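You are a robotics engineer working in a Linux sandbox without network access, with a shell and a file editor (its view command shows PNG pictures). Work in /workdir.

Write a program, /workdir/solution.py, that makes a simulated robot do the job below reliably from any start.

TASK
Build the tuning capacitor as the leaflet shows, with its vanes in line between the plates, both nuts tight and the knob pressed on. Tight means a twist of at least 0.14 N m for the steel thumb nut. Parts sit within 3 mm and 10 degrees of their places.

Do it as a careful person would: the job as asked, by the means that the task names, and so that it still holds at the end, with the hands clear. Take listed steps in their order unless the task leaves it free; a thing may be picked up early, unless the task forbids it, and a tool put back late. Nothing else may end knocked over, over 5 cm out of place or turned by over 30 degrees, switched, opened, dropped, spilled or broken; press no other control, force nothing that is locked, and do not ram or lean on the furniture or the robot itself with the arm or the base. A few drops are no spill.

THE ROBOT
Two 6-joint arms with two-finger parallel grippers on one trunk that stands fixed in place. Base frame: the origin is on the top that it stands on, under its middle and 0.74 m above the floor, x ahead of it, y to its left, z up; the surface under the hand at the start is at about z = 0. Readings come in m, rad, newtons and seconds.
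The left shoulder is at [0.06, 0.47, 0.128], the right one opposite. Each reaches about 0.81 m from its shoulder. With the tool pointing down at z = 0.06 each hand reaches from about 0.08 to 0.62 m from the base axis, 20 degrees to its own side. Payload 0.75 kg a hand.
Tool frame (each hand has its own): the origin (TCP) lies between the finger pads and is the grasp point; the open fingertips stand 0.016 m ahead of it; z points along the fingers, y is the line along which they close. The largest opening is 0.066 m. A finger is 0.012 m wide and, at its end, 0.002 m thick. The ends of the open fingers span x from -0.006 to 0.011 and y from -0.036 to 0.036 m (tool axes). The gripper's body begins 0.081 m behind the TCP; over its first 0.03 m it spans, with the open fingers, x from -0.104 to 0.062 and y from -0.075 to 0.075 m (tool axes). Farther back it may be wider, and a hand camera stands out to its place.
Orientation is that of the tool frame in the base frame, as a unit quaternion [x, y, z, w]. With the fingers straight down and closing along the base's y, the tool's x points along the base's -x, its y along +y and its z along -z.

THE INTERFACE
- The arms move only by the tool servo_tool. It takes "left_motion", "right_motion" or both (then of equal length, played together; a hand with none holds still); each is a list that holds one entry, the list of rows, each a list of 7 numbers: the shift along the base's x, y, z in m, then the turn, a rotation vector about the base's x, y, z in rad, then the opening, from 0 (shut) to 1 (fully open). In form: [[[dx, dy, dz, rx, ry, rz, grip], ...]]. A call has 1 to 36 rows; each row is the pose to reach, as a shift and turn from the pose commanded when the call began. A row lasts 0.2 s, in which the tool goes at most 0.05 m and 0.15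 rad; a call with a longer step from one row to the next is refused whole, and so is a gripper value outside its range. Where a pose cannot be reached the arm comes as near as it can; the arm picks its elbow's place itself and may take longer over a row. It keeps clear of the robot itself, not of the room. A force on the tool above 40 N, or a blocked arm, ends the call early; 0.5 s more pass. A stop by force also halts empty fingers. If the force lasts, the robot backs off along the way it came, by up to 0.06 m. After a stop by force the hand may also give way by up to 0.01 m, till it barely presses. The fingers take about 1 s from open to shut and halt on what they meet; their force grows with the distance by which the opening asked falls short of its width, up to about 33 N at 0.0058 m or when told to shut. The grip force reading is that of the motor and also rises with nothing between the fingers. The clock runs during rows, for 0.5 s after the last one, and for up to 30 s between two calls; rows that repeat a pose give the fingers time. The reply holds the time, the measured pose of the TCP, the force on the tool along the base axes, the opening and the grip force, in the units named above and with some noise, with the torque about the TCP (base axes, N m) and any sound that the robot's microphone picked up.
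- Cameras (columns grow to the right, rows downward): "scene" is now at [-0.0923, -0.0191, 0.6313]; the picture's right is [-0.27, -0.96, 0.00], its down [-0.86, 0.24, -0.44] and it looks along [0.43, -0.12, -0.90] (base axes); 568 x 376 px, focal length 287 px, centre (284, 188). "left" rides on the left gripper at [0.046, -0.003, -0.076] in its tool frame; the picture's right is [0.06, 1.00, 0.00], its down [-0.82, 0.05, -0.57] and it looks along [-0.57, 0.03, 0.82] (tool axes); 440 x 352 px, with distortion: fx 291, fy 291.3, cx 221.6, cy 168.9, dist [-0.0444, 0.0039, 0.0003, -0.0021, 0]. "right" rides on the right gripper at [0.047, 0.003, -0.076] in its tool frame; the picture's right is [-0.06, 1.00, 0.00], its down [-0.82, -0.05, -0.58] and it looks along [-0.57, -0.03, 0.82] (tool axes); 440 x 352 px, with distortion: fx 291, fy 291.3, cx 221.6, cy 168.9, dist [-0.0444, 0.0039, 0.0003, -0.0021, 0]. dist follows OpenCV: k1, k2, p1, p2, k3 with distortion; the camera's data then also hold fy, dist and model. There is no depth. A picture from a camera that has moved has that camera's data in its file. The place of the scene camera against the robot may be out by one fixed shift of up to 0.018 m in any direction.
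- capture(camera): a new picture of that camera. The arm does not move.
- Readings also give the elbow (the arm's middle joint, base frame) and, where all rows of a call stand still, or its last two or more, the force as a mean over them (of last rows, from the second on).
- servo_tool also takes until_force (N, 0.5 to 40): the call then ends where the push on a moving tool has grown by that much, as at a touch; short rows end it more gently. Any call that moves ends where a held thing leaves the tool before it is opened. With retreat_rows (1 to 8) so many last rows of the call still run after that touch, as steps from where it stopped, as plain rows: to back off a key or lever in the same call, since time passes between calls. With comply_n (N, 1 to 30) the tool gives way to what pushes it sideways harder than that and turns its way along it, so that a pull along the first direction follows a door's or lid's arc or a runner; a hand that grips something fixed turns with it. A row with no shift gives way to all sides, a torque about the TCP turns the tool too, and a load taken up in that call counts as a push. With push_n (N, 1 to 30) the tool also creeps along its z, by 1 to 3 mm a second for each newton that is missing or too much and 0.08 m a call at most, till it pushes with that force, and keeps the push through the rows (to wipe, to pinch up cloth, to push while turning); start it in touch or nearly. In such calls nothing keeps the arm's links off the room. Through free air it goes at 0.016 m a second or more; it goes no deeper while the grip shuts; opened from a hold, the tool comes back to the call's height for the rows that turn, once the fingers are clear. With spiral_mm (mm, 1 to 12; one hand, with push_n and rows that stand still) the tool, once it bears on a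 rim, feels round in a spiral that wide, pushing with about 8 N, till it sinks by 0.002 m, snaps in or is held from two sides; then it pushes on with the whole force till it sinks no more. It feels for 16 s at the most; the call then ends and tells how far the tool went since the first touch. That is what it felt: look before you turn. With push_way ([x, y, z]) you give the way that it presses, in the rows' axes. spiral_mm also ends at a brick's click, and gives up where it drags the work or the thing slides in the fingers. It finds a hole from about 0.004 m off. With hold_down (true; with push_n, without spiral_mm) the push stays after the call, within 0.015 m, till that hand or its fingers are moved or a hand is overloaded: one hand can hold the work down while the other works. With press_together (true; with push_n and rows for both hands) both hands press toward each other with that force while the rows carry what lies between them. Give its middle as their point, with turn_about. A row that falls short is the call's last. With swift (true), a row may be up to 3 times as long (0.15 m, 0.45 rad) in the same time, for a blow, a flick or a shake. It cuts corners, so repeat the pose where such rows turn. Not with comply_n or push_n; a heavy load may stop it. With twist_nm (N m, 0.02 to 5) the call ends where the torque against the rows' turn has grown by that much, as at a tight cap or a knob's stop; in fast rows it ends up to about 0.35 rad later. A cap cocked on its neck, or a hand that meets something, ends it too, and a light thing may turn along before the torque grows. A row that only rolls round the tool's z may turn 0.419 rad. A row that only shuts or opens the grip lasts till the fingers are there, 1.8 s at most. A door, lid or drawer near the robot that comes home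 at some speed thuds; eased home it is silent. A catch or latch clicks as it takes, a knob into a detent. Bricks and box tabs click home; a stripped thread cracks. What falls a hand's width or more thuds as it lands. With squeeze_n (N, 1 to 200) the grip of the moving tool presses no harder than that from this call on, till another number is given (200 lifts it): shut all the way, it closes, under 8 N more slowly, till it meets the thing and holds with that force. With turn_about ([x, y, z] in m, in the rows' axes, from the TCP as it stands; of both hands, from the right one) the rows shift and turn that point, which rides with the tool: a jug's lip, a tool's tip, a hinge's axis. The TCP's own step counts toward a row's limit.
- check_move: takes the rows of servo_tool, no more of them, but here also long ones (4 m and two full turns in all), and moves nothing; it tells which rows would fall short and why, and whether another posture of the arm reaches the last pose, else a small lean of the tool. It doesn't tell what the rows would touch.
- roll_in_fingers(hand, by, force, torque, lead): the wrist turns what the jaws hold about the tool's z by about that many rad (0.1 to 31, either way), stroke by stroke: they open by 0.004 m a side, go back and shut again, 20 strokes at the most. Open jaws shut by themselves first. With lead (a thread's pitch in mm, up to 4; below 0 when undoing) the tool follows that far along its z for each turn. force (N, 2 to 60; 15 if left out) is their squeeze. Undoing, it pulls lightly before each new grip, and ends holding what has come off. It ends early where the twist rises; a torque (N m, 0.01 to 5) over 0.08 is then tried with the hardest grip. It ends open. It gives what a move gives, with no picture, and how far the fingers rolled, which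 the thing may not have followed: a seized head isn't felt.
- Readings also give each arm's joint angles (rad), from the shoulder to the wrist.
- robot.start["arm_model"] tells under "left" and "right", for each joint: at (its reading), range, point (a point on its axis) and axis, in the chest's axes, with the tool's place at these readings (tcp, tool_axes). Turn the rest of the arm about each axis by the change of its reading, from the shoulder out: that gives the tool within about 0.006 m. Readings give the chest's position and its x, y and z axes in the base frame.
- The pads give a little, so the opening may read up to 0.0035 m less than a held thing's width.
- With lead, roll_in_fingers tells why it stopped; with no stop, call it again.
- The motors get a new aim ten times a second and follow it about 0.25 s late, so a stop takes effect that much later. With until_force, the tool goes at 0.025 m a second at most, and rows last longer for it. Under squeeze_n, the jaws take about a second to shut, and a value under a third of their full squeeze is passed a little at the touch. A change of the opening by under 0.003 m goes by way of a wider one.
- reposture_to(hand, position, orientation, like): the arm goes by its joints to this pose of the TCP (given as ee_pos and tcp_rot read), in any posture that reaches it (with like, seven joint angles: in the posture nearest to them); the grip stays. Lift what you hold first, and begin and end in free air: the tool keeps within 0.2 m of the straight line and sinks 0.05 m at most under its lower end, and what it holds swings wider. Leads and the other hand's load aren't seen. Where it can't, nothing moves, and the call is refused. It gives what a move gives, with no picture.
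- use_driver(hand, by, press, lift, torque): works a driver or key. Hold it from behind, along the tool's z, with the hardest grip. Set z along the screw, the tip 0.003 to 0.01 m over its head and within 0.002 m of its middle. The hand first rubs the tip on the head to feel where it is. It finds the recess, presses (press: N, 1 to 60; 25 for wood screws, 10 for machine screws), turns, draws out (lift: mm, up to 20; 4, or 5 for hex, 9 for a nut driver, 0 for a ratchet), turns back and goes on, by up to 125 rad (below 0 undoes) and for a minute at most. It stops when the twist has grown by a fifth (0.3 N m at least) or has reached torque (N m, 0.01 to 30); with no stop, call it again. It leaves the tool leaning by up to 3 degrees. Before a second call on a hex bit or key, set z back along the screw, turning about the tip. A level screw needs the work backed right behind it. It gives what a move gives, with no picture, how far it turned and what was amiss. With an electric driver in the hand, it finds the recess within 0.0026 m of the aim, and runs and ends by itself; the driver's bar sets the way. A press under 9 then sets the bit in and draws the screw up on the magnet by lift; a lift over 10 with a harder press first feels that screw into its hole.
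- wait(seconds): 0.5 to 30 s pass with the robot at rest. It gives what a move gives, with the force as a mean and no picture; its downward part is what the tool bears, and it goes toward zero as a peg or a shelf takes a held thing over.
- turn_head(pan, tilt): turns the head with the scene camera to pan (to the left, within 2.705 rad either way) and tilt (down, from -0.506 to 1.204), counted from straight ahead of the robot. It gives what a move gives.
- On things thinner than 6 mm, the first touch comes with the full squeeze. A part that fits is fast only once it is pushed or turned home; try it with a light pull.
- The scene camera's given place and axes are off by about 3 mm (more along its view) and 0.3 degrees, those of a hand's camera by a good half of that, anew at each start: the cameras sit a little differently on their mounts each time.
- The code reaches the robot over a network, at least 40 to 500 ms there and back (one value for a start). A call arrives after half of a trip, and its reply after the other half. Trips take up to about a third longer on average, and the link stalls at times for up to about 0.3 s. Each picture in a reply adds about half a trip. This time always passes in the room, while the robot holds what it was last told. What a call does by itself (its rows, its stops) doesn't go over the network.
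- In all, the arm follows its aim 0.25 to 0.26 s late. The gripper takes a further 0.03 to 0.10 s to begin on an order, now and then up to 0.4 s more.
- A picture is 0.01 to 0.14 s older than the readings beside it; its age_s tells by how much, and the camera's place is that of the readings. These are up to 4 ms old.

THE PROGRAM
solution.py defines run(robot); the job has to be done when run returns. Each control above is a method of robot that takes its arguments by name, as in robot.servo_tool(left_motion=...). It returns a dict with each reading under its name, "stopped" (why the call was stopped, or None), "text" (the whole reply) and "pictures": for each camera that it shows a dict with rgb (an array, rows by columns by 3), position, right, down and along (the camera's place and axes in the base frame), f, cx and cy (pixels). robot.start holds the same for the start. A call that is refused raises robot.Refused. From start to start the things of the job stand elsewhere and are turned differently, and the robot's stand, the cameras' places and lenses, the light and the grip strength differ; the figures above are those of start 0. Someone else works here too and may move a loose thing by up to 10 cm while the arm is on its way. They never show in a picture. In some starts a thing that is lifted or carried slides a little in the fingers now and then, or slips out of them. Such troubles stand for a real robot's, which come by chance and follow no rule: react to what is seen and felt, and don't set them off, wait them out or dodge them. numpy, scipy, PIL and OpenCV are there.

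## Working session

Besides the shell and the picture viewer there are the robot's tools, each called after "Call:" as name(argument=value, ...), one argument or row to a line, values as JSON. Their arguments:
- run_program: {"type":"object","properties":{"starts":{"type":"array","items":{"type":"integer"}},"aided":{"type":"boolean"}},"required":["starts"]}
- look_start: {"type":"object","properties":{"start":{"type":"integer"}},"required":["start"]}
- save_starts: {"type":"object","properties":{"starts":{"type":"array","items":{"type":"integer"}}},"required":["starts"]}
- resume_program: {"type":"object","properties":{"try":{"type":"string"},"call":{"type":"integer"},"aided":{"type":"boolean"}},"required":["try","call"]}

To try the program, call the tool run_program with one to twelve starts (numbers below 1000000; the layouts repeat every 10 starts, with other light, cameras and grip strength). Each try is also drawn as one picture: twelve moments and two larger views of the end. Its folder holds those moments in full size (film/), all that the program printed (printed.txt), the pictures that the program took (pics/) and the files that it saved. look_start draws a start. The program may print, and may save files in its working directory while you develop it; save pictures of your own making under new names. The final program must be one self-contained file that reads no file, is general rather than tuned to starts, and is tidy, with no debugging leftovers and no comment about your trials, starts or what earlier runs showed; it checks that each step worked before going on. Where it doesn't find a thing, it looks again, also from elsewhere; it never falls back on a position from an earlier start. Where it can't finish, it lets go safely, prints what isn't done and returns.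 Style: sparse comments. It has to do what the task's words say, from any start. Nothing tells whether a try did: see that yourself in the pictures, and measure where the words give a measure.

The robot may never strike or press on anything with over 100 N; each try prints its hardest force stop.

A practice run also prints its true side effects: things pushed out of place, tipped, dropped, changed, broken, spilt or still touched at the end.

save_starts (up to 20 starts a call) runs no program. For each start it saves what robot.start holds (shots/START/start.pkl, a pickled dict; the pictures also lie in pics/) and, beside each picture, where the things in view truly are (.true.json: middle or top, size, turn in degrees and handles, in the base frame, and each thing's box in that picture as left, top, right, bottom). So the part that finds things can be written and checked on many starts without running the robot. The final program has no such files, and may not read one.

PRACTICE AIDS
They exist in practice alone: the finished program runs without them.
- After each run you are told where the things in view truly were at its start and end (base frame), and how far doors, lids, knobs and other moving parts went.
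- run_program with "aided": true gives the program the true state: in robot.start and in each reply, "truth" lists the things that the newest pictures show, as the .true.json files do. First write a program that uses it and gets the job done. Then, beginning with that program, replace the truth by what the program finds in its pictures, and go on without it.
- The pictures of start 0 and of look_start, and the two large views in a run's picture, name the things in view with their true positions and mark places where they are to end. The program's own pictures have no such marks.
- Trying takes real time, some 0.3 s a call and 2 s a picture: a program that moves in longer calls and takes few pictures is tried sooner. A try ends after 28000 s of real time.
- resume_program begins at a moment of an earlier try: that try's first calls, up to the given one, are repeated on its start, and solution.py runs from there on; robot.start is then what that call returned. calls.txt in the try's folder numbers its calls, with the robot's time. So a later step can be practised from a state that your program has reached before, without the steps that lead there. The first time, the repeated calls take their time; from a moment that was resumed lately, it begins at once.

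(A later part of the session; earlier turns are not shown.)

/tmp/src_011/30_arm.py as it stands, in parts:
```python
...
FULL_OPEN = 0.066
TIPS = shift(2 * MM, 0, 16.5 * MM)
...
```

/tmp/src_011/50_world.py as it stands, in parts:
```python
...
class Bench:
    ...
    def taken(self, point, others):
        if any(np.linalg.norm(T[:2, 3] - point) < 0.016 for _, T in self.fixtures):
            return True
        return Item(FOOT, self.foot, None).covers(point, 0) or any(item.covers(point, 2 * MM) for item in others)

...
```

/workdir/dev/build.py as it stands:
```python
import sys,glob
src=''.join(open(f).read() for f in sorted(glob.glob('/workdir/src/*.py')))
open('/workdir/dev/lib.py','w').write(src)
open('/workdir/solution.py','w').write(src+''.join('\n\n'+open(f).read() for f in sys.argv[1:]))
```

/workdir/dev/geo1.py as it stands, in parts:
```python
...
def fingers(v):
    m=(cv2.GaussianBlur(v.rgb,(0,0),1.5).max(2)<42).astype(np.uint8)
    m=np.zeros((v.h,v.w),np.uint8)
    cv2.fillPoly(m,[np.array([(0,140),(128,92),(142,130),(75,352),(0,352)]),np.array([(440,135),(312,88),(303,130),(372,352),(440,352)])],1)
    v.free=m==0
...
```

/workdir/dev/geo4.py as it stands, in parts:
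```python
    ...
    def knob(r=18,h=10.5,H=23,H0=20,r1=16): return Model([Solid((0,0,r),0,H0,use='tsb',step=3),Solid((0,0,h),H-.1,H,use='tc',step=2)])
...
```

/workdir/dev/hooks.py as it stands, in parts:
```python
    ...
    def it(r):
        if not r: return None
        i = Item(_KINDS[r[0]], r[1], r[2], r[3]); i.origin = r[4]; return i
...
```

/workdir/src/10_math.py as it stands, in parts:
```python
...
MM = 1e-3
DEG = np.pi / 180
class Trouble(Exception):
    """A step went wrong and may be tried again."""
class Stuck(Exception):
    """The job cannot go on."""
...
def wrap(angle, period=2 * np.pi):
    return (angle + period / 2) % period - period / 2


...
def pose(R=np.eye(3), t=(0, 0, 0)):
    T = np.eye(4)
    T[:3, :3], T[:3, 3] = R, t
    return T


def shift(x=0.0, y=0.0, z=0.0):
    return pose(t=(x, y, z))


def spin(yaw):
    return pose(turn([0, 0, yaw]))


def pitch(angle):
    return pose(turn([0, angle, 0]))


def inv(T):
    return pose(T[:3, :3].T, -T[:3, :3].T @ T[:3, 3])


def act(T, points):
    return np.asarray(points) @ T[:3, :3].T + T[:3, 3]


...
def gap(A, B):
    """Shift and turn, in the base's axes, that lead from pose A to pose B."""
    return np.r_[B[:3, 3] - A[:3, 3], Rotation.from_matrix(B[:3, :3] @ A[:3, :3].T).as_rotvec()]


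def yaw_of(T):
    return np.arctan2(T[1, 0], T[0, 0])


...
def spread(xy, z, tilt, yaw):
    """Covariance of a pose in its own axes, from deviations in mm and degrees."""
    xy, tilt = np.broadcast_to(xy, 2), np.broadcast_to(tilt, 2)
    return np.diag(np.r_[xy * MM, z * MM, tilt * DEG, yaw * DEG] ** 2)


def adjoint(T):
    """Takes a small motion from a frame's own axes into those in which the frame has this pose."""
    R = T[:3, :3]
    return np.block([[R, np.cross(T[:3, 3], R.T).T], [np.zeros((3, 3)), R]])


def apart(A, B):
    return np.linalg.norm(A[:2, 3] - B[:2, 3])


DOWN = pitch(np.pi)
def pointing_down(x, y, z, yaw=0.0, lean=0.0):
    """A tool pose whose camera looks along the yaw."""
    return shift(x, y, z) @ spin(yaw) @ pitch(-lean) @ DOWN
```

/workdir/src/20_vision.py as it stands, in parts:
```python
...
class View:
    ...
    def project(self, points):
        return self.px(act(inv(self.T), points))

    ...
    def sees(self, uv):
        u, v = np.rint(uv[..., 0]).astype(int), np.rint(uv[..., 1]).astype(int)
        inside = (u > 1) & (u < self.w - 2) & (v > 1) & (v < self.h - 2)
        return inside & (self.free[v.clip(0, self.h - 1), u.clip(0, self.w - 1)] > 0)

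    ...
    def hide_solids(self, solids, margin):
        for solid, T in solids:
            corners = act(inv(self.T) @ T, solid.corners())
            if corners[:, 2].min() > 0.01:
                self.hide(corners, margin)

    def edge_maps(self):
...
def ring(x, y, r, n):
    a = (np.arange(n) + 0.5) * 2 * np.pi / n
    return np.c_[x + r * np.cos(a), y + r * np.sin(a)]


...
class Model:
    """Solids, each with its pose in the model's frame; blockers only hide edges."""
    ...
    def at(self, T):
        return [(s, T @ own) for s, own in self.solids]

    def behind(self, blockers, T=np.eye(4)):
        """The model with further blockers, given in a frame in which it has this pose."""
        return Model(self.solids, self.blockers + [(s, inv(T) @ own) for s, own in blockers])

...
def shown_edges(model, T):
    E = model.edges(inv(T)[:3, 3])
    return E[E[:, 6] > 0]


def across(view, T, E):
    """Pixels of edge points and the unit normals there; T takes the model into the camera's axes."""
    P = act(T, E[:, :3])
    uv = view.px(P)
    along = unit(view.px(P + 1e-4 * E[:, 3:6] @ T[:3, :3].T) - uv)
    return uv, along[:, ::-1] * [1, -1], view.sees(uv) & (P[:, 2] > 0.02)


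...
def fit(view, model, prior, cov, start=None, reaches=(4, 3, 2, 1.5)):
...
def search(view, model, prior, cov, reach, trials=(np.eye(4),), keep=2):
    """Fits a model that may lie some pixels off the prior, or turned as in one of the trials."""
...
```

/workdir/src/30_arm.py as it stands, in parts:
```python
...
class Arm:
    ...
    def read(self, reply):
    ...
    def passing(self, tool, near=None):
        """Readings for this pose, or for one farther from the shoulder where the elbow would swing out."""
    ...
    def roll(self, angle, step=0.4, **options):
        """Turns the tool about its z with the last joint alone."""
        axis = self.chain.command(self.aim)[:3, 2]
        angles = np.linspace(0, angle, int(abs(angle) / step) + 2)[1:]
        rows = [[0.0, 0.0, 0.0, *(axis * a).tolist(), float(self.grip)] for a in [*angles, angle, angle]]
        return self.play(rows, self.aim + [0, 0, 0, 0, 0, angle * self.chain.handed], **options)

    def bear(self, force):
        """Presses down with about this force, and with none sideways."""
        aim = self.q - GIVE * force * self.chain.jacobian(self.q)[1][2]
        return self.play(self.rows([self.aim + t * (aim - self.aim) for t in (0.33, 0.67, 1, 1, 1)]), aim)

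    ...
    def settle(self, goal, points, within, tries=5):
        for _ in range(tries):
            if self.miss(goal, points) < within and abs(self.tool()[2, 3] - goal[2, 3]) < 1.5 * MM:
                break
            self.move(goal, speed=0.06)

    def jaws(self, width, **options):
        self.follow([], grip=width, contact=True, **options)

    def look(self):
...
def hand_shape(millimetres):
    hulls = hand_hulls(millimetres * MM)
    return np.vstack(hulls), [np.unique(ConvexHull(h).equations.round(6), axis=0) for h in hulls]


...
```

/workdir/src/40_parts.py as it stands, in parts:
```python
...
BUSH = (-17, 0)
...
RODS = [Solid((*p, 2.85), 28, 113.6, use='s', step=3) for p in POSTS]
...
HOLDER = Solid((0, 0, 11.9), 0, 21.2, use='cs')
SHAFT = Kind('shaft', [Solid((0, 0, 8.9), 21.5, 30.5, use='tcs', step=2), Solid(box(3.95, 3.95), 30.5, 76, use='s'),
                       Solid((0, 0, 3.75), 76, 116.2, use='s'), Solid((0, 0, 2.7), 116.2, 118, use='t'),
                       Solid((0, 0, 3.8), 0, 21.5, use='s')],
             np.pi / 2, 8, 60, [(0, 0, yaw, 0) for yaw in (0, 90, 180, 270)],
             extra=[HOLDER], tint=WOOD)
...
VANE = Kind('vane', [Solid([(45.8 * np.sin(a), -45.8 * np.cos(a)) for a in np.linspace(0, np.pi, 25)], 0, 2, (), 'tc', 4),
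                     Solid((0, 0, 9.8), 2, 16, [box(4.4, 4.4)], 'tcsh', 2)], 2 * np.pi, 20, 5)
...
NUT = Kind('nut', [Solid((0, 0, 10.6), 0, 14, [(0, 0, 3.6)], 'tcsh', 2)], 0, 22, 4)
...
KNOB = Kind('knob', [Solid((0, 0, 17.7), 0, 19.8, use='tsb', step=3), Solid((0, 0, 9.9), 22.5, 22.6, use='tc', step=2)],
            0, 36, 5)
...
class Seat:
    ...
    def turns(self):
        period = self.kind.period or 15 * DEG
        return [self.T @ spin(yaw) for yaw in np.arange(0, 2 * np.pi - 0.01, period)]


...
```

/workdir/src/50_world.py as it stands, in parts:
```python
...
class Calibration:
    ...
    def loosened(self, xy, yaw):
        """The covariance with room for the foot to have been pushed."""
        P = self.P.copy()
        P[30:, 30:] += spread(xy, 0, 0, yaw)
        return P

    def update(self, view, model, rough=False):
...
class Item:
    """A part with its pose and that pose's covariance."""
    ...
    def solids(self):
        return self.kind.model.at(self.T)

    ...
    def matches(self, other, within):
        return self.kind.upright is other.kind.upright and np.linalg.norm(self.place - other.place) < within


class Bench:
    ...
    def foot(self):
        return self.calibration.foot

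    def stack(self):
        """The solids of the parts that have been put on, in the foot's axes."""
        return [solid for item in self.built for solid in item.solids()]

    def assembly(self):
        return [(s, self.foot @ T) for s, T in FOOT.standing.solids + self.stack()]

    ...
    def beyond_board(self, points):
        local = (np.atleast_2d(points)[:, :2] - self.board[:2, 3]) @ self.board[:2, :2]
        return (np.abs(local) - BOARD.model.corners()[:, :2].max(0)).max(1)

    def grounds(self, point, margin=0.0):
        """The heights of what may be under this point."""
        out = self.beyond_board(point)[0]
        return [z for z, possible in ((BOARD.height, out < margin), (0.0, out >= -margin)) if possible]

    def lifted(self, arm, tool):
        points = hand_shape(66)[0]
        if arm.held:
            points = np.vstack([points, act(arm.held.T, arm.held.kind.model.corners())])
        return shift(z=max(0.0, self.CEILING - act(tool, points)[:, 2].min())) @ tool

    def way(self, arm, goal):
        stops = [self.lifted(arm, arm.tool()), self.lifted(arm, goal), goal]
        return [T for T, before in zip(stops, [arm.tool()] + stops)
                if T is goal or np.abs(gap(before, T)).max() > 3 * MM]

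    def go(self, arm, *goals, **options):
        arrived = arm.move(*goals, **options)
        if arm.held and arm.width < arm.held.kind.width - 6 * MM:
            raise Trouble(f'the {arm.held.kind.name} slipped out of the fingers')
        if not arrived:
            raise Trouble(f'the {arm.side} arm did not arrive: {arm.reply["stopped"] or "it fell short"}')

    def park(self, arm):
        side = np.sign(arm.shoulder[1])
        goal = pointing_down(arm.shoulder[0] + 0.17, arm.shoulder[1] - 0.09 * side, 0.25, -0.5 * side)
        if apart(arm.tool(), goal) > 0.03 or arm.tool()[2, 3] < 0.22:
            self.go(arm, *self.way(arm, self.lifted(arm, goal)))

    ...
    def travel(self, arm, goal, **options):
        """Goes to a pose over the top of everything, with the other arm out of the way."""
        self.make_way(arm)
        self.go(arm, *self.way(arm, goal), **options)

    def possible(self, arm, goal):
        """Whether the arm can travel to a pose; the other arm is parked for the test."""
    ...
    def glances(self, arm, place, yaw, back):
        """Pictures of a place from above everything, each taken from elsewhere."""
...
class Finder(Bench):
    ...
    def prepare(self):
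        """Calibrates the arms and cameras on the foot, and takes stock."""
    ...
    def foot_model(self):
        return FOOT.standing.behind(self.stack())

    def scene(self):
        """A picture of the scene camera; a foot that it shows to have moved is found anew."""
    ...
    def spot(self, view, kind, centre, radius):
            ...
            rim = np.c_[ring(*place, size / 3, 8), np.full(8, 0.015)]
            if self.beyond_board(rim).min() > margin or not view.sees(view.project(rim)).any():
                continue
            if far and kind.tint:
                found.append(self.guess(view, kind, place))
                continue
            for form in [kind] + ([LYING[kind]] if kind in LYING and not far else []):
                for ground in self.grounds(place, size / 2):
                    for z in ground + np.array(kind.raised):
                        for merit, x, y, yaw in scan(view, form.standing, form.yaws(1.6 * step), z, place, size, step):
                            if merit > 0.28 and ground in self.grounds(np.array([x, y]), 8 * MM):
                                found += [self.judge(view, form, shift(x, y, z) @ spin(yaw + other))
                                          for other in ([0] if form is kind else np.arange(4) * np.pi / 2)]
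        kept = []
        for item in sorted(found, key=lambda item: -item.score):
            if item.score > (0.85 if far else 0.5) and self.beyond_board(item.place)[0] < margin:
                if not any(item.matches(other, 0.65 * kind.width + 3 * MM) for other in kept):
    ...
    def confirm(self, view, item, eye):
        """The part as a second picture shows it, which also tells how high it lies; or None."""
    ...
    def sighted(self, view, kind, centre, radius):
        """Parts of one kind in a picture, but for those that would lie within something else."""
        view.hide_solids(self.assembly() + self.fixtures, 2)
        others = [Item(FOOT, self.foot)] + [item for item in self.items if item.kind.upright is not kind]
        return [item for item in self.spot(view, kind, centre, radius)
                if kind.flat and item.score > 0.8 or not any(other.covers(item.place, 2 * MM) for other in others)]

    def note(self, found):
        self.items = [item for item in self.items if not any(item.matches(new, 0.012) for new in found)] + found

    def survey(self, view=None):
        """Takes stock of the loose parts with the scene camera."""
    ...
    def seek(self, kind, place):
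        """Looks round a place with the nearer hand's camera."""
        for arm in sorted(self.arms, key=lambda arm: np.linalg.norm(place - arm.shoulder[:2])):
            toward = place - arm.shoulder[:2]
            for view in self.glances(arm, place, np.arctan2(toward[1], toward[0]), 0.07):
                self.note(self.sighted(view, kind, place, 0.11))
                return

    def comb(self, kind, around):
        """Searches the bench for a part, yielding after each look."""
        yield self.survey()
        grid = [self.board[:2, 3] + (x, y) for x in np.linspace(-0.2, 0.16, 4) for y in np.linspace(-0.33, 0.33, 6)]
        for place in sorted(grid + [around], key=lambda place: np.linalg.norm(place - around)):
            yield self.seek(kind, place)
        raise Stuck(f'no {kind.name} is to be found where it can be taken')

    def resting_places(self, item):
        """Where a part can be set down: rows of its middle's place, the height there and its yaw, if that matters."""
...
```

```bash
cd /workdir; python3 - <<'E'
def sub(path, old, new):
    s=open(path).read(); assert s.count(old)==1,(path,old,s.count(old)); open(path,'w').write(s.replace(old,new))
sub('src/50_world.py','for z in ground + np.array(kind.raised):','for z in ground + np.array(kind.raised[:1] if far else kind.raised):')
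E
cat > src/60_skills.py <<'E'


# ---------------------------------------------------------------- taking parts up and setting them down

def lean_of(tool):
    """How far the fingers point toward where the camera looks."""
    return np.arctan2(-tool[2, 0], -tool[2, 2])


class Handler(Finder):
    """Chooses grips, picks parts up and watches them in the fingers."""
    STEADY = spread(0.3, 0.15, 0.3, 0.6)
    SLIDING = spread((3, 0.3), 3, (1, 6), 1)

    def __init__(self, robot):
        super().__init__(robot)
        self.failed = []

    def opening(self, kind):
        return min(FULL_OPEN, kind.width + (10 if kind.flat else 9) * MM)

    def hand_cost(self, arm, tool, width, room):
        """How awkward a pose of the hand is; None where it cannot be taken."""
        clearance = room.clearance(tool, width)
        if clearance < 0.8 * MM or arm.joints(shift(z=0.025) @ tool) is None:
            return None
        joints = [arm.joints(tool), arm.passing(self.lifted(arm, shift(z=0.02) @ tool))]
        if any(q is None for q in joints):
            return None
        corners = act(tool, hand_shape(round(width / MM))[0])
        overhang = max(0.0, self.beyond_board(corners[corners[:, 2] < 0.2]).max(initial=0))
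        overhang *= 1 + 4 * abs(lean_of(tool))
        stretched = sum(max(0.0, 0.8 - min(q[k] for q in joints)) for k in (2, 4))
        twisted = max(0.0, abs(joints[0][5]) - 2.2)
        return 0.5 * max(0.0, 5 - clearance / MM) + overhang / 0.03 + 5 * stretched + 3 * twisted

    def put_poses(self, arm, seat, in_tool, room):
        """Ways to hold a part over its seat: rows of cost, the seat's pose and the height of letting go."""
        options = []
        for T in seat.turns():
            for rise in (1 * MM, 4 * MM, 7 * MM):
                tool = self.foot @ shift(z=rise) @ T @ inv(in_tool)
                key = (arm.side, *(tool[:3] * 400).round().ravel())
                if key not in room.known:
                    room.known[key] = self.hand_cost(arm, tool, seat.kind.width + 6 * MM, room)
                if room.known[key] is not None:
                    askew = abs(wrap(yaw_of(inv(self.foot) @ tool @ DOWN)))
                    options.append((room.known[key] + 0.8 * askew + rise / 0.005, T, max(seat.stop, T[2, 3] + rise)))
        return sorted(options, key=lambda option: option[0])

    def clutter(self, view, item, tool):
        """How much the picture shows of other things where the fingertips would land."""
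        half = self.opening(item.kind) / 2
        pad = [(x * MM, side * (half + y * MM), 0.0165) for x in range(-5, 11) for y in range(-2, 6) for side in (1, -1)]
        uv = view.project(act(tool, pad))
        own = cv2.convexHull(np.float32(view.project(act(item.T, item.kind.standing.corners()))))
        uv = uv[view.sees(uv) & [cv2.pointPolygonTest(own, tuple(p), True) < -2.5 for p in uv.tolist()]]
        u, v = np.rint(uv).astype(int).T + 80
        return 8 * np.max([m[v, u] for m in view.edge_maps()], 0).clip(0.25).sum() / len(pad) - 2 * len(uv) / len(pad)

    def grips(self, item, arms, room, view=None):
        """Rows of cost, arm and grip (in the part's axes) for all the ways to take hold of a part."""
        for arm in arms:
            for grip in item.kind.grips:
                tips = act(item.T @ grip, hand_shape(round(self.opening(item.kind) / MM))[0])
                tips = tips[tips[:, 2] < tips[:, 2].min() + 0.012]
                depth = max(self.grounds(tip, 4 * MM)[0] - tip[2] for tip in tips)
                grip = shift(z=np.clip(depth + 1.2 * MM, 0, 6.5 * MM)) @ grip
                tool = item.T @ grip
                cost = self.hand_cost(arm, tool, self.opening(item.kind), room)
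                failures = sum(np.all(np.abs(gap(tool, T)) < [0.006] * 3 + [0.4] * 3) for T in self.failed)
                if cost is not None and failures < 2:
                    cost += 0.3 * abs(arm.joints(tool)[5] - (arm.q[5] if view else 0)) + 4 * failures
                    if view is not None and not item.kind.flat:
                        cost += 3 * self.clutter(view, item, tool)
                    yield cost + (arm.side == 'left'), arm, grip

    def best(self, item, options):
        for _, arm, grip in sorted(options, key=lambda option: option[0])[:16]:
            if self.possible(arm, item.T @ grip):
                return arm, grip
        return None

    def plan(self, item, seat, arms, view=None):
        """The best arm and grip for taking a part straight to its seat, or None."""
        if item.kind is not seat.kind:
            return None
        room, options = self.room(item), []
        for cost, arm, grip in self.grips(item, arms, room, view):
            puts = self.put_poses(arm, seat, inv(grip), room)
            if puts:
                options.append((cost + puts[0][0], arm, grip))
        return self.best(item, options)

    def put_lean(self, item, grip):
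        """The lean at which a part taken with this grip is set down, and what it then lacks of standing upright."""
        lean = lean_of(grip)
        if item.kind is item.kind.upright:
            return lean, 0.0
        put = 0.0 if abs(lean) < 0.1 else -35 * DEG if lean > 0 else 50 * DEG
        return put, np.pi / 2 - abs(lean - put)

    def plan_relay(self, item, arms, view=None):
        """The best arm and grip for setting a part down elsewhere, upright if that can be."""
        return self.best(item, [(cost + 6 * self.put_lean(item, grip)[1], arm, grip)
                                for cost, arm, grip in self.grips(item, arms, self.room(item), view)])

    def clear_height(self, poses, width, room):
        """The least rise at which the hand can pass through these poses."""
        between = [pose(A[:3, :3], A[:3, 3] + t * (B - A)[:3, 3])
                   for A, B in zip(poses, poses[1:]) for t in np.linspace(0, 1, 5)]
        for rise in np.arange(0, 0.12, 0.008):
            if min(room.clearance(shift(z=rise) @ T, width) for T in between) > 7 * MM:
                return rise
        return None

    def refine(self, view, item, doubt):
        item.cov = item.cov + spread(doubt, 0.8 * doubt, 0.1, 0.1)
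        model = item.kind.standing.behind(self.assembly(), item.T)
        found = search(view, model, inv(view.T) @ item.T, item.cov, 6)
        if found.score > 0.42:
            item.T, item.cov = view.T @ found.T, found.cov
        return found.score > 0.42

    def approach(self, arm, item, grip):
        """Looks at a part from two places above; returns it as they show it, with the last picture."""
        self.items.remove(item)
        seen = eye = None
        for view in islice(self.glances(arm, item.place, yaw_of(item.T @ grip @ DOWN), 0.06 + item.kind.radius / 3), 3):
            found = seen and self.confirm(view, seen, eye)
            if found:
                self.note([found])
                return found, view
            seen = min(self.sighted(view, item.kind.upright, item.T[:2, 3], 0.035), default=None,
                       key=lambda seen: np.linalg.norm(seen.place - item.place) / 0.05 - seen.score)
            eye = view.T[:3, 3]
        self.misses.append(item)
        return None, None

    def hover_over(self, arm, item, grip):
        """Measures a part from two places near by and ends above it; returns whether it is still there."""
        kind, room = item.kind, self.room(item)
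        above = shift(z=kind.height + 0.012 - act(grip, hand_shape(66)[0])[:, 2].min()) @ grip
        for back in (0.015, 0.0) if kind.flat else (-0.022, 0.022, 0.0):
            near = above @ shift(back)
            rise = self.clear_height([item.T @ near, item.T @ above], FULL_OPEN, room)
            if rise is not None and self.possible(arm, shift(z=rise) @ item.T @ near):
                self.travel(arm, shift(z=rise) @ item.T @ near, grip=FULL_OPEN)
                if not self.refine(arm.look(), item, 0.25 + 2 * abs(lean_of(grip))):
                    return False
                self.go(arm, shift(z=rise) @ item.T @ above)
                return self.refine(arm.look(), item, 0.25)
        self.travel(arm, self.lifted(arm, item.T @ above), grip=self.opening(kind))
        return True

    def grasp(self, arm, item, grip):
        """Closes the fingers on a part and lifts it."""
        if not self.hover_over(arm, item, grip):
            return False
        kind, tips, tool = item.kind, [TIPS[:3, 3]], item.T @ grip
        overlap = kind.height - act(grip, hand_shape(66)[0])[:, 2].min()
        over = shift(z=0.03 if kind is SHAFT else overlap + 0.004) @ tool
        if arm.tool()[2, 3] - over[2, 3] > 0.012:
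            self.go(arm, arm.tool(), grip=self.opening(kind), rest=2)
        self.go(arm, over, grip=self.opening(kind), rest=2)
        arm.settle(over, tips, 1.0 * MM)
        self.go(arm, tool, speed=0.08, contact=overlap < 2.5 * MM)
        if arm.tool()[2, 3] - tool[2, 3] > 4.5 * MM:
            return False
        if overlap < 2.5 * MM:
            self.go(arm, shift(z=-3.5 * MM) @ tool, speed=0.03, contact=True)
        else:
            arm.settle(tool, tips, 1.2 * MM, 3)
        if not self.close_on(arm, item, grip):
            return False
        self.items.remove(item)
        if kind is SHAFT:
            self.fixtures.append((HOLDER, item.T))
            self.go(arm, shift(z=0.035) @ arm.tool(), speed=0.08)
        self.go(arm, self.lifted(arm, arm.tool()))
        return True

    def close_on(self, arm, item, grip):
        arm.jaws(0, squeeze_n=200)
        if abs(arm.width + 1.5 * MM - item.kind.width) > 3.5 * MM:
            return False
        arm.held = Item(item.kind, inv(arm.tool()) @ item.T, score=0.7)
        arm.held.T[1, 3] = inv(grip)[1, 3]
        arm.held.origin = item.T
        self.regard(arm, spread(0.8, 0.25, 0.5, 2 if item.kind.period else 0.1))
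        return True

    def regard(self, arm, cov=STEADY):
        """Looks how the part lies in the fingers; returns the picture with that part masked."""
        view, held = arm.look(), arm.held
        prior = arm.hand @ held.T
        rods = [(s, T) for s, T in self.assembly() if s in RODS or s in dict(SHAFT.model.solids)]
        model = held.kind.model.behind(rods, view.T @ prior)
        found = search(view, model, prior, cov, 2)
        if found.score < 0.8 * held.score or found.cost > 15:
            pads = inv(held.T) @ TIPS @ shift(z=-4 * MM)
            sliding = adjoint(pads) @ self.SLIDING @ adjoint(pads).T + self.STEADY
            angles = (0, -5, 5, -12, 12) if held.kind.flat or held.kind is SHAFT else (0,)
            again = search(view, model, prior, sliding, 30, [pads @ pitch(a * DEG) @ inv(pads) for a in angles], 3)
            if again.score > found.score + (0.15 if found.cost < 15 else 0.03):
                found = again
        held.T, held.score = inv(arm.hand) @ found.T, max(found.score, 0.6)
        view.hide_solids(held.kind.model.at(view.T @ found.T), 3)
        held.view = view
        return view

    def let_go(self, arm, width):
        arm.jaws(width)
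        arm.held = None
        self.go(arm, self.lifted(arm, arm.tool()))

    def set_down(self, arm, tool):
        held = arm.held
        self.travel(arm, shift(z=0.025) @ tool)
        self.go(arm, shift(z=0.006) @ tool, speed=0.08)
        arm.settle(shift(z=0.006) @ tool, [TIPS[:3, 3]], 1.5 * MM, 3)
        self.go(arm, tool, speed=0.03, contact=True)
        self.let_go(arm, self.opening(held.kind))

    def relay(self, arm, item, grip, seat):
        """Sets the held part down where it can be taken for its seat."""
        room, lean, held = self.room(), self.put_lean(item, grip)[0], arm.held
        hand = hand_shape(round(self.opening(held.kind) / MM))[0]
        for place, level, heading in self.resting_places(item):
            options = []
            for yaw in np.arange(24) * 15 * DEG:
                tool = pointing_down(0, 0, 0, yaw, lean)
                if heading is not None:
                    tool = spin(wrap(heading - yaw_of(tool @ held.T), np.pi)) @ tool
                lowest = act(tool @ held.T, held.kind.model.corners())[:, 2].min() - level
                lowest = min(lowest, act(tool, hand)[:, 2].min() - MM - self.grounds(place)[0])
                tool = shift(*(place - act(tool @ held.T, held.kind.middle)[:2]), -lowest) @ tool
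                cost = self.hand_cost(arm, tool, self.opening(held.kind), room)
                if cost is not None and not any(np.abs(tool - other).max() < 0.05 for _, other in options):
                    options.append((cost + 0.3 * np.abs(arm.joints(tool) - arm.q).sum(), tool))
            for _, tool in sorted(options, key=lambda option: option[0])[:6 if seat.kind.period else 1]:
                T = shift(*place, level) @ spin(yaw_of(tool @ held.T)) @ shift(*-seat.kind.middle[:2])
                moved = Item(seat.kind, T, spread(4, 1, 0.2, 0.1), 1.0)
                if self.possible(arm, tool) and self.plan(moved, seat, self.arms):
                    self.set_down(arm, tool)
                    self.items.append(moved)
                    return
        raise Trouble(f'there is no room to set the {seat.kind.name} down')

    def choose(self, seat):
        """A part for this seat, with the arm and the grip that suit it; one that may lie on others goes first."""
        def missed(item):
            return sum(item.matches(miss, 0.012) for miss in self.misses)

        def doubt(item):
            off_board = np.clip(self.beyond_board(item.place)[0] / 0.01, 0, 1) + (self.beyond_board(item.place)[0] > 0.13)
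            return 3 * missed(item) + off_board - round(item.score, 1) - np.sign(seat.T[1, 3]) * item.place[1]

        items = sorted((item for item in self.items if item.kind.upright is seat.kind and missed(item) < 2), key=doubt)
        strays = [item for item in items if item.kind.flat and not any(item.matches(home, 0.015) for home in self.homes)]
        for group in (strays, items):
            for planner in (lambda item: self.plan(item, seat, self.arms), lambda item: self.plan_relay(item, self.arms)):
                for item in group:
                    choice = planner(item)
                    if choice:
                        return (item, *choice)
        return None

    def pick(self, seat):
        """Takes up a part for this seat; returns the arm that holds it."""
        last, looks = self.foot[:2, 3], None
        for _ in range(12):
            while (chosen := self.choose(seat)) is None:
                looks = looks or self.comb(seat.kind, last)
                next(looks)
            item, arm, grip = chosen
            last = item.place
            item, view = self.approach(arm, item, grip)
            if item is not None:
                direct = self.plan(item, seat, [arm], view) or self.plan(item, seat, self.arms)
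                choice = direct or self.plan_relay(item, [arm], view) or self.plan_relay(item, self.arms)
                if choice is None:
                    self.misses.append(item)
                    continue
                arm, grip = choice
                if self.grasp(arm, item, grip):
                    if direct:
                        return arm
                    self.relay(arm, item, grip, seat)
                    continue
                self.failed.append(item.T @ grip)
                self.items.remove(item)
                self.let_go(arm, max(arm.width, self.opening(seat.kind)))
            self.survey()
        raise Stuck(f'no {seat.kind.name} could be picked up')
E
cat > src/70_build.py <<'E'


# ---------------------------------------------------------------- building

class Builder(Handler):
    """Puts each part into its seat and checks it there."""
    NUDGES = [(0, 0, 0), (0, 0, 0), (1, 0, 4), (-1, 0, -4), (0, 1, 8), (0, -1, -8),
              (1.5, 1.5, 13), (-1.5, -1.5, -13), (1.5, -1.5, 19), (-1.5, 1.5, -19)]
    STROKE = 2.5
    TIGHT = 0.2

    def holding_at(self, arm, place, z):
        """The tool's pose that has the held part at this height over its place."""
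        return self.foot @ shift(z=z - place[2, 3]) @ place @ inv(arm.held.T)

    def height(self, arm, seat):
        return act(inv(self.foot) @ arm.tool() @ arm.held.T, seat.holes)[:, 2].max()

    def way_in(self, arm, seat):
        options = self.put_poses(arm, seat, arm.held.T, self.room())
        if not options:
            raise Trouble(f'the {seat.kind.name} lies askew in the fingers')
        return options[0][1:]

    def sight_posts(self, arm, seat):
        """Measures the foot from a place near the seat from which the held part hides little of it."""
        goal = self.lifted(arm, self.holding_at(arm, self.way_in(arm, seat)[0], seat.entries[0] + 0.022))
        model, mask = self.foot_model(), arm.held.view

        def shown(tool):
            T = arm.hand @ inv(tool) @ self.foot
            E = shown_edges(model, T)
            seen = across(mask, T, E)[2]
            return min(seen.sum(), 100) + 2 * min(30, (seen & (E[:, 2] > 0.08)).sum()) - apart(tool, goal) / 0.002

        places = [goal] + [shift(x, y) @ goal for r in (0.03, 0.05) for x, y in ring(0, 0, r, 8)]
        for tool in islice((T for T in sorted(places, key=shown, reverse=True) if self.possible(arm, T)), 3):
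            self.travel(arm, tool)
            if self.calibration.update(self.regard(arm), model):
                return True
        return False

    def hover(self, arm, seat):
        """Brings the held part over its rods; returns its place and the height at which to let go."""
        if not self.sight_posts(arm, seat):
            self.scene()
            if not self.sight_posts(arm, seat):
                raise Trouble('the foot is not to be seen where it stood')
        place, end = self.way_in(arm, seat)
        goal = self.holding_at(arm, place, seat.entries[0] + 0.011)
        self.go(arm, *self.way(arm, goal), speed=0.15)
        self.calibration.update(self.regard(arm), self.foot_model())
        return place, end

    def lower(self, arm, seat, place, end):
        """Lowers the held part step by step; where it catches, it is raised and tried a little aside."""
        top, stride = seat.entries[0], 0.014 if len(seat.holes) > 1 else 0.022
        z, nudge = min(top + 0.003, self.height(arm, seat)), 0
        for _ in range(30):
            if z <= end:
                return
            x, y, yaw = self.NUDGES[nudge]
            nudged = place @ shift(x * MM, y * MM) @ spin(yaw * DEG * (seat.kind is VANE and z < top))
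            if z > top:
                arm.settle(self.holding_at(arm, nudged, z), act(arm.held.T, seat.holes), 0.5 * MM, 5)
            ahead = [entry - 0.007 if z < entry + 0.005 else entry + 0.003 for entry in seat.entries if entry < z]
            target = max([end, z - stride] + ahead)
            self.go(arm, self.holding_at(arm, nudged, target), speed=0.05, contact=True)
            self.regard(arm)
            z = self.height(arm, seat)
            if z - target < (3 if arm.push > 11 else 6.2) * MM:
                z, nudge = target, 0
                continue
            nudge += 1
            if nudge == len(self.NUDGES):
                break
            z = top + 0.003 if z > top - 0.003 else z + 0.003
            self.go(arm, self.holding_at(arm, place, z), speed=0.05, contact=True)
            self.calibration.update(self.regard(arm), self.foot_model())
        raise Trouble(f'the {seat.kind.name} does not go down')

    def grip_nut(self, arm, seat, place):
        """Opens, turns the wrist back and takes the nut squarely; returns how high it stands over its seat."""
        arm.jaws(self.opening(NUT))
        arm.held = None
        arm.roll(-self.STROKE - arm.wrist)
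        found = self.find_on_rods(arm.look(), seat, place, 0.33)
        if found is None:
            raise Trouble('the nut is not to be seen on its post')
        goal = self.foot @ pointing_down(*place[:2, 3], found[2, 3] + 0.022, yaw_of(inv(self.foot) @ arm.tool() @ DOWN))
        arm.settle(goal, [(0, 0, 0.012)], 0.7 * MM, 4)
        arm.jaws(0, squeeze_n=200)
        if arm.width < NUT.width - 4.5 * MM:
            raise Trouble('the fingers missed the nut')
        return found[2, 3] - place[2, 3]

    def tighten(self, arm, friction):
        """Turns the seated nut on in small steps; returns whether the twist, less the wrist's friction, is enough."""
        arm.bear(14)
        twists = [0.0, 0.0]
        while arm.wrist < 2.9:
            arm.roll(0.035)
            twists.append(arm.twist - friction)
            if np.mean(twists[-3:]) > self.TIGHT:
                return True
            if len(twists) > 40 or len(twists) > 12 and np.mean(twists[-8:]) < 0.03:
                return np.mean(twists[-12:]) > 0.8 * self.TIGHT
        return False

    def screw(self, arm, seat, place):
        """Runs the nut down its thread stroke by stroke, bearing on it so that the foot stays put."""
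        idle = [0.06]
        for _ in range(20):
            rise, tight = self.grip_nut(arm, seat, place), False
            arm.bear(10)
            if arm.roll(self.STROKE - arm.wrist, step=0.155, twist_nm=0.08):
                idle.append(arm.twist)
            elif rise < 2.5 * MM:
                tight = self.tighten(arm, max(0.04, np.median(idle)))
            arm.bear(0)
            if tight:
                return
        raise Trouble('the nut does not come tight')

    def press(self, arm):
        """Presses the knob harder and harder till it snaps on."""
        arm.held.origin = None
        for force in (8, 11, 14, 17, 20, 24, 28):
            arm.bear(force)
            if arm.reply.get('heard'):
                break
        arm.bear(10)
        arm.bear(0)

    def find_on_rods(self, view, seat, place, least=0.5):
        """The part's pose on its rods, in the foot's axes, as this picture shows it; or None."""
        self.calibration.update(view, self.foot_model().behind(seat.kind.model.at(place)))

        def trial(z, yaw=0.0):
            T = shift(z=z) @ place @ spin(yaw)
            model = seat.kind.model.behind(Model(RODS).solids + self.stack(), T)
            cov = spread(0.4, 1.5, 1.0, 4 if seat.kind.period else 0.1)
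            return z, fit(view, model, inv(view.T) @ self.foot @ T, cov, reaches=(3, 2, 1.5))

        trials = [trial(z) for z in np.arange(0, seat.entries[0] - place[2, 3] + 0.002, 0.003)]
        if seat.kind is VANE:
            z = max(trials, key=lambda row: row[1].merit)[0]
            trials += [trial(z, yaw * DEG) for yaw in range(-42, 43, 6)]
        found = max(trials, key=lambda row: row[1].merit)[1]
        return inv(self.foot) @ view.T @ found.T if found.score > least and found.count > 15 else None

    def inspect(self, arm, seat, place):
        """Looks for the part on its rods, from several sides if need be."""
        for view in islice(self.glances(arm, (self.foot @ place)[:2, 3], yaw_of(arm.tool() @ DOWN), 0.055), 4):
            found = self.find_on_rods(view, seat, place)
            if found is not None:
                return found
        return None

    def regrip(self, arm, seat, found):
        """Takes hold again of a part that is on its rods; returns the arm."""
        item = Item(seat.kind, self.foot @ found)
        choice = self.plan(item, seat, [arm]) or self.plan(item, seat, self.arms)
        if not choice:
            raise Trouble(f'the {seat.kind.name} hangs out of reach')
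        arm, grip = choice
        over = shift(z=0.02) @ item.T @ grip
        self.travel(arm, over, grip=self.opening(seat.kind))
        arm.settle(over, [TIPS[:3, 3]], 1.0 * MM)
        self.go(arm, item.T @ grip, speed=0.06)
        arm.settle(item.T @ grip, [TIPS[:3, 3]], 0.8 * MM, 3)
        if not self.close_on(arm, item, grip):
            raise Trouble(f'the {seat.kind.name} could not be taken hold of')
        arm.held.origin = None
        return arm

    def unload(self):
        """Gets both hands empty and clear; a loose part is put back where it was taken."""
        for arm in self.arms:
            held = arm.held
            if held and held.origin is not None and arm.width > held.kind.width - 6 * MM:
                try:
                    self.go(arm, self.lifted(arm, arm.tool()), speed=0.08)
                    self.regard(arm)
                    self.set_down(arm, held.origin @ inv(held.T))
                except Trouble as trouble:
                    print(trouble)
            if arm.held or arm.tool()[2, 3] < self.CEILING:
                self.let_go(arm, max(arm.width, held.kind.width if held else 0) + 8 * MM)

    def install(self, seat):
        """Takes a part to its seat, and after a mishap goes on with what is found; returns the arm."""
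        arm, place, found = self.arms[1], seat.T, None
        for _ in range(6):
            done, on_rods = False, found is not None
            try:
                if on_rods:
                    arm, end = self.regrip(arm, seat, found), max(seat.stop, place[2, 3] + MM)
                else:
                    arm = self.pick(seat)
                    place, end = self.hover(arm, seat)
                on_rods = True
                self.lower(arm, seat, place, end)
                if seat.kind is NUT:
                    self.screw(arm, seat, place)
                if seat.kind is KNOB:
                    self.press(arm)
                self.let_go(arm, seat.kind.width + 8 * MM)
                done = True
            except Trouble as trouble:
                print(trouble)
                arm = next((other for other in self.arms if other.held), arm)
                lost = arm.tool()[:2, 3]
                self.unload()
            self.calibration.P = self.calibration.loosened(*((1, 0.7) if seat.stop else (0.15, 0.1)))
            found = self.inspect(arm, seat, place) if on_rods else None
            if found is None and not done:
                self.survey()
                self.seek(seat.kind, lost)
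            elif found is None or found[2, 3] < place[2, 3] + 2.5 * MM and (done or not seat.stop):
                self.built.append(Item(seat.kind, place))
                return arm
        raise Stuck(f'the {seat.kind.name} does not stay in its place')

    def vane_angle(self, view):
        """How far the vanes are turned out from between the plates, or None if the picture does not show it."""
        axle = shift(BUSH[0] * MM, BUSH[1] * MM)
        discs = [item.solids()[0] for item in self.built if item.kind is VANE]
        model = Model([(s, shift(z=T[2, 3])) for s, T in discs])
        rest = [(s, T) for s, T in self.stack() if s is not discs[0][0]]
        fits = [fit(view, model.behind(rest, T), inv(view.T) @ self.foot @ T, spread(0.5, 0.5, 0.2, 3), reaches=(3, 2, 1.5))
                for T in (axle @ spin(angle * DEG) for angle in range(-44, 45, 4))]
        found = max(fits, key=lambda found: found.merit)
        return yaw_of(inv(self.foot) @ view.T @ found.T) if found.score > 0.65 and found.count > 15 else None

    def look_at_vanes(self, arm, knob):
        for view in self.glances(arm, (self.foot @ knob.T)[:2, 3], yaw_of(self.foot), 0.06):
            self.calibration.update(view, self.foot_model())
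            angle = self.vane_angle(view)
            if angle is not None:
                return angle
        raise Stuck('the vanes are not to be seen between the plates')

    def line_up(self, arm, knob):
        """Turns the vanes by the knob till they lie between the plates."""
        for tolerance in (3, 4, 6):
            angle = self.look_at_vanes(arm, knob)
            if abs(angle) < tolerance * DEG:
                return
            arm = self.regrip(arm, knob, knob.T)
            for _ in range(4):
                arm.roll(angle, step=0.1)
                angle = self.vane_angle(self.regard(arm)) or 0.0
                if abs(angle) < DEG:
                    break
            self.let_go(arm, KNOB.width + 8 * MM)
        if abs(self.look_at_vanes(arm, knob)) > 8 * DEG:
            raise Stuck('the vanes do not stay in line')

    def build(self):
        self.prepare()
        while self.todo:
            seat = self.todo[0]
            arm = self.install(seat)
            self.todo.pop(0)
        self.line_up(arm, seat)

    def withdraw(self):
        self.unload()
        for arm in self.arms:
            self.park(arm)


def run(robot):
    builder = Builder(robot)
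    try:
        builder.build()
        print('The capacitor is built.')
    except (Trouble, Stuck, robot.Refused) as trouble:
        missing = ', '.join(seat.kind.name for seat in builder.todo) or 'lining up the vanes'
        print(f'Stopped because {trouble}. Not done: {missing}.')
    try:
        builder.withdraw()
    except (Trouble, robot.Refused) as trouble:
        print(f'The hands are not parked because {trouble}.')
E
python3 dev/build.py && python3 -c "
import importlib.util,sys
sys.path.insert(0,'/workdir/dev'); import lib; print('ok')"
```

```text
ok
```

```bash
cd /workdir && ls && ls src dev && wc -l src/* dev/*.py && cat dev/build.py
```

```text
dev
pics
runs
shots
solution.py
src
start0
dev:
an1.py
an10.py
an11.py
an12.py
an13.py
an2.pkl
an2.py
an3.py
an4.py
an5.py
an6.py
an7.py
an8.py
an9.py
base0.py
build.py
dry.py
events.py
exp1.py
exp2.py
exp3.py
exp4.py
exp5.py
exp6.py
exp7.py
full.py
geo1.py
geo2.pkl
geo2.py
geo3.py
geo4.py
heldcrops.py
heldseq.py
hooks.py
kin0.py
lib.py
mkres.py
mont.py
show.py
tools.py
vis0.py

src:
10_math.py
20_vision.py
30_arm.py
40_parts.py
50_world.py
60_skills.py
70_build.py
   102 src/10_math.py
   345 src/20_vision.py
   310 src/30_arm.py
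   106 src/40_parts.py
   404 src/50_world.py
   295 src/60_skills.py
   285 src/70_build.py
    21 dev/an1.py
     9 dev/an10.py
    32 dev/an11.py
    22 dev/an12.py
    33 dev/an13.py
    27 dev/an2.py
    41 dev/an3.py
    32 dev/an4.py
    17 dev/an5.py
     9 dev/an6.py
    17 dev/an7.py
    36 dev/an8.py
    19 dev/an9.py
    39 dev/base0.py
     4 dev/build.py
    79 dev/dry.py
    26 dev/events.py
    50 dev/exp1.py
    63 dev/exp2.py
    38 dev/exp3.py
    19 dev/exp4.py
    35 dev/exp5.py
    59 dev/exp6.py
    47 dev/exp7.py
     6 dev/full.py
    24 dev/geo1.py
    42 dev/geo2.py
    56 dev/geo3.py
    26 dev/geo4.py
    14 dev/heldcrops.py
    13 dev/heldseq.py
   132 dev/hooks.py
    28 dev/kin0.py
  1847 dev/lib.py
     6 dev/mkres.py
    13 dev/mont.py
     2 dev/show.py
    75 dev/tools.py
   172 dev/vis0.py
  5077 total
import sys,glob
src=''.join(open(f).read() for f in sorted(glob.glob('/workdir/src/*.py')))
open('/workdir/dev/lib.py','w').write(src)
open('/workdir/solution.py','w').write(src+''.join('\n\n'+open(f).read() for f in sys.argv[1:]))
```

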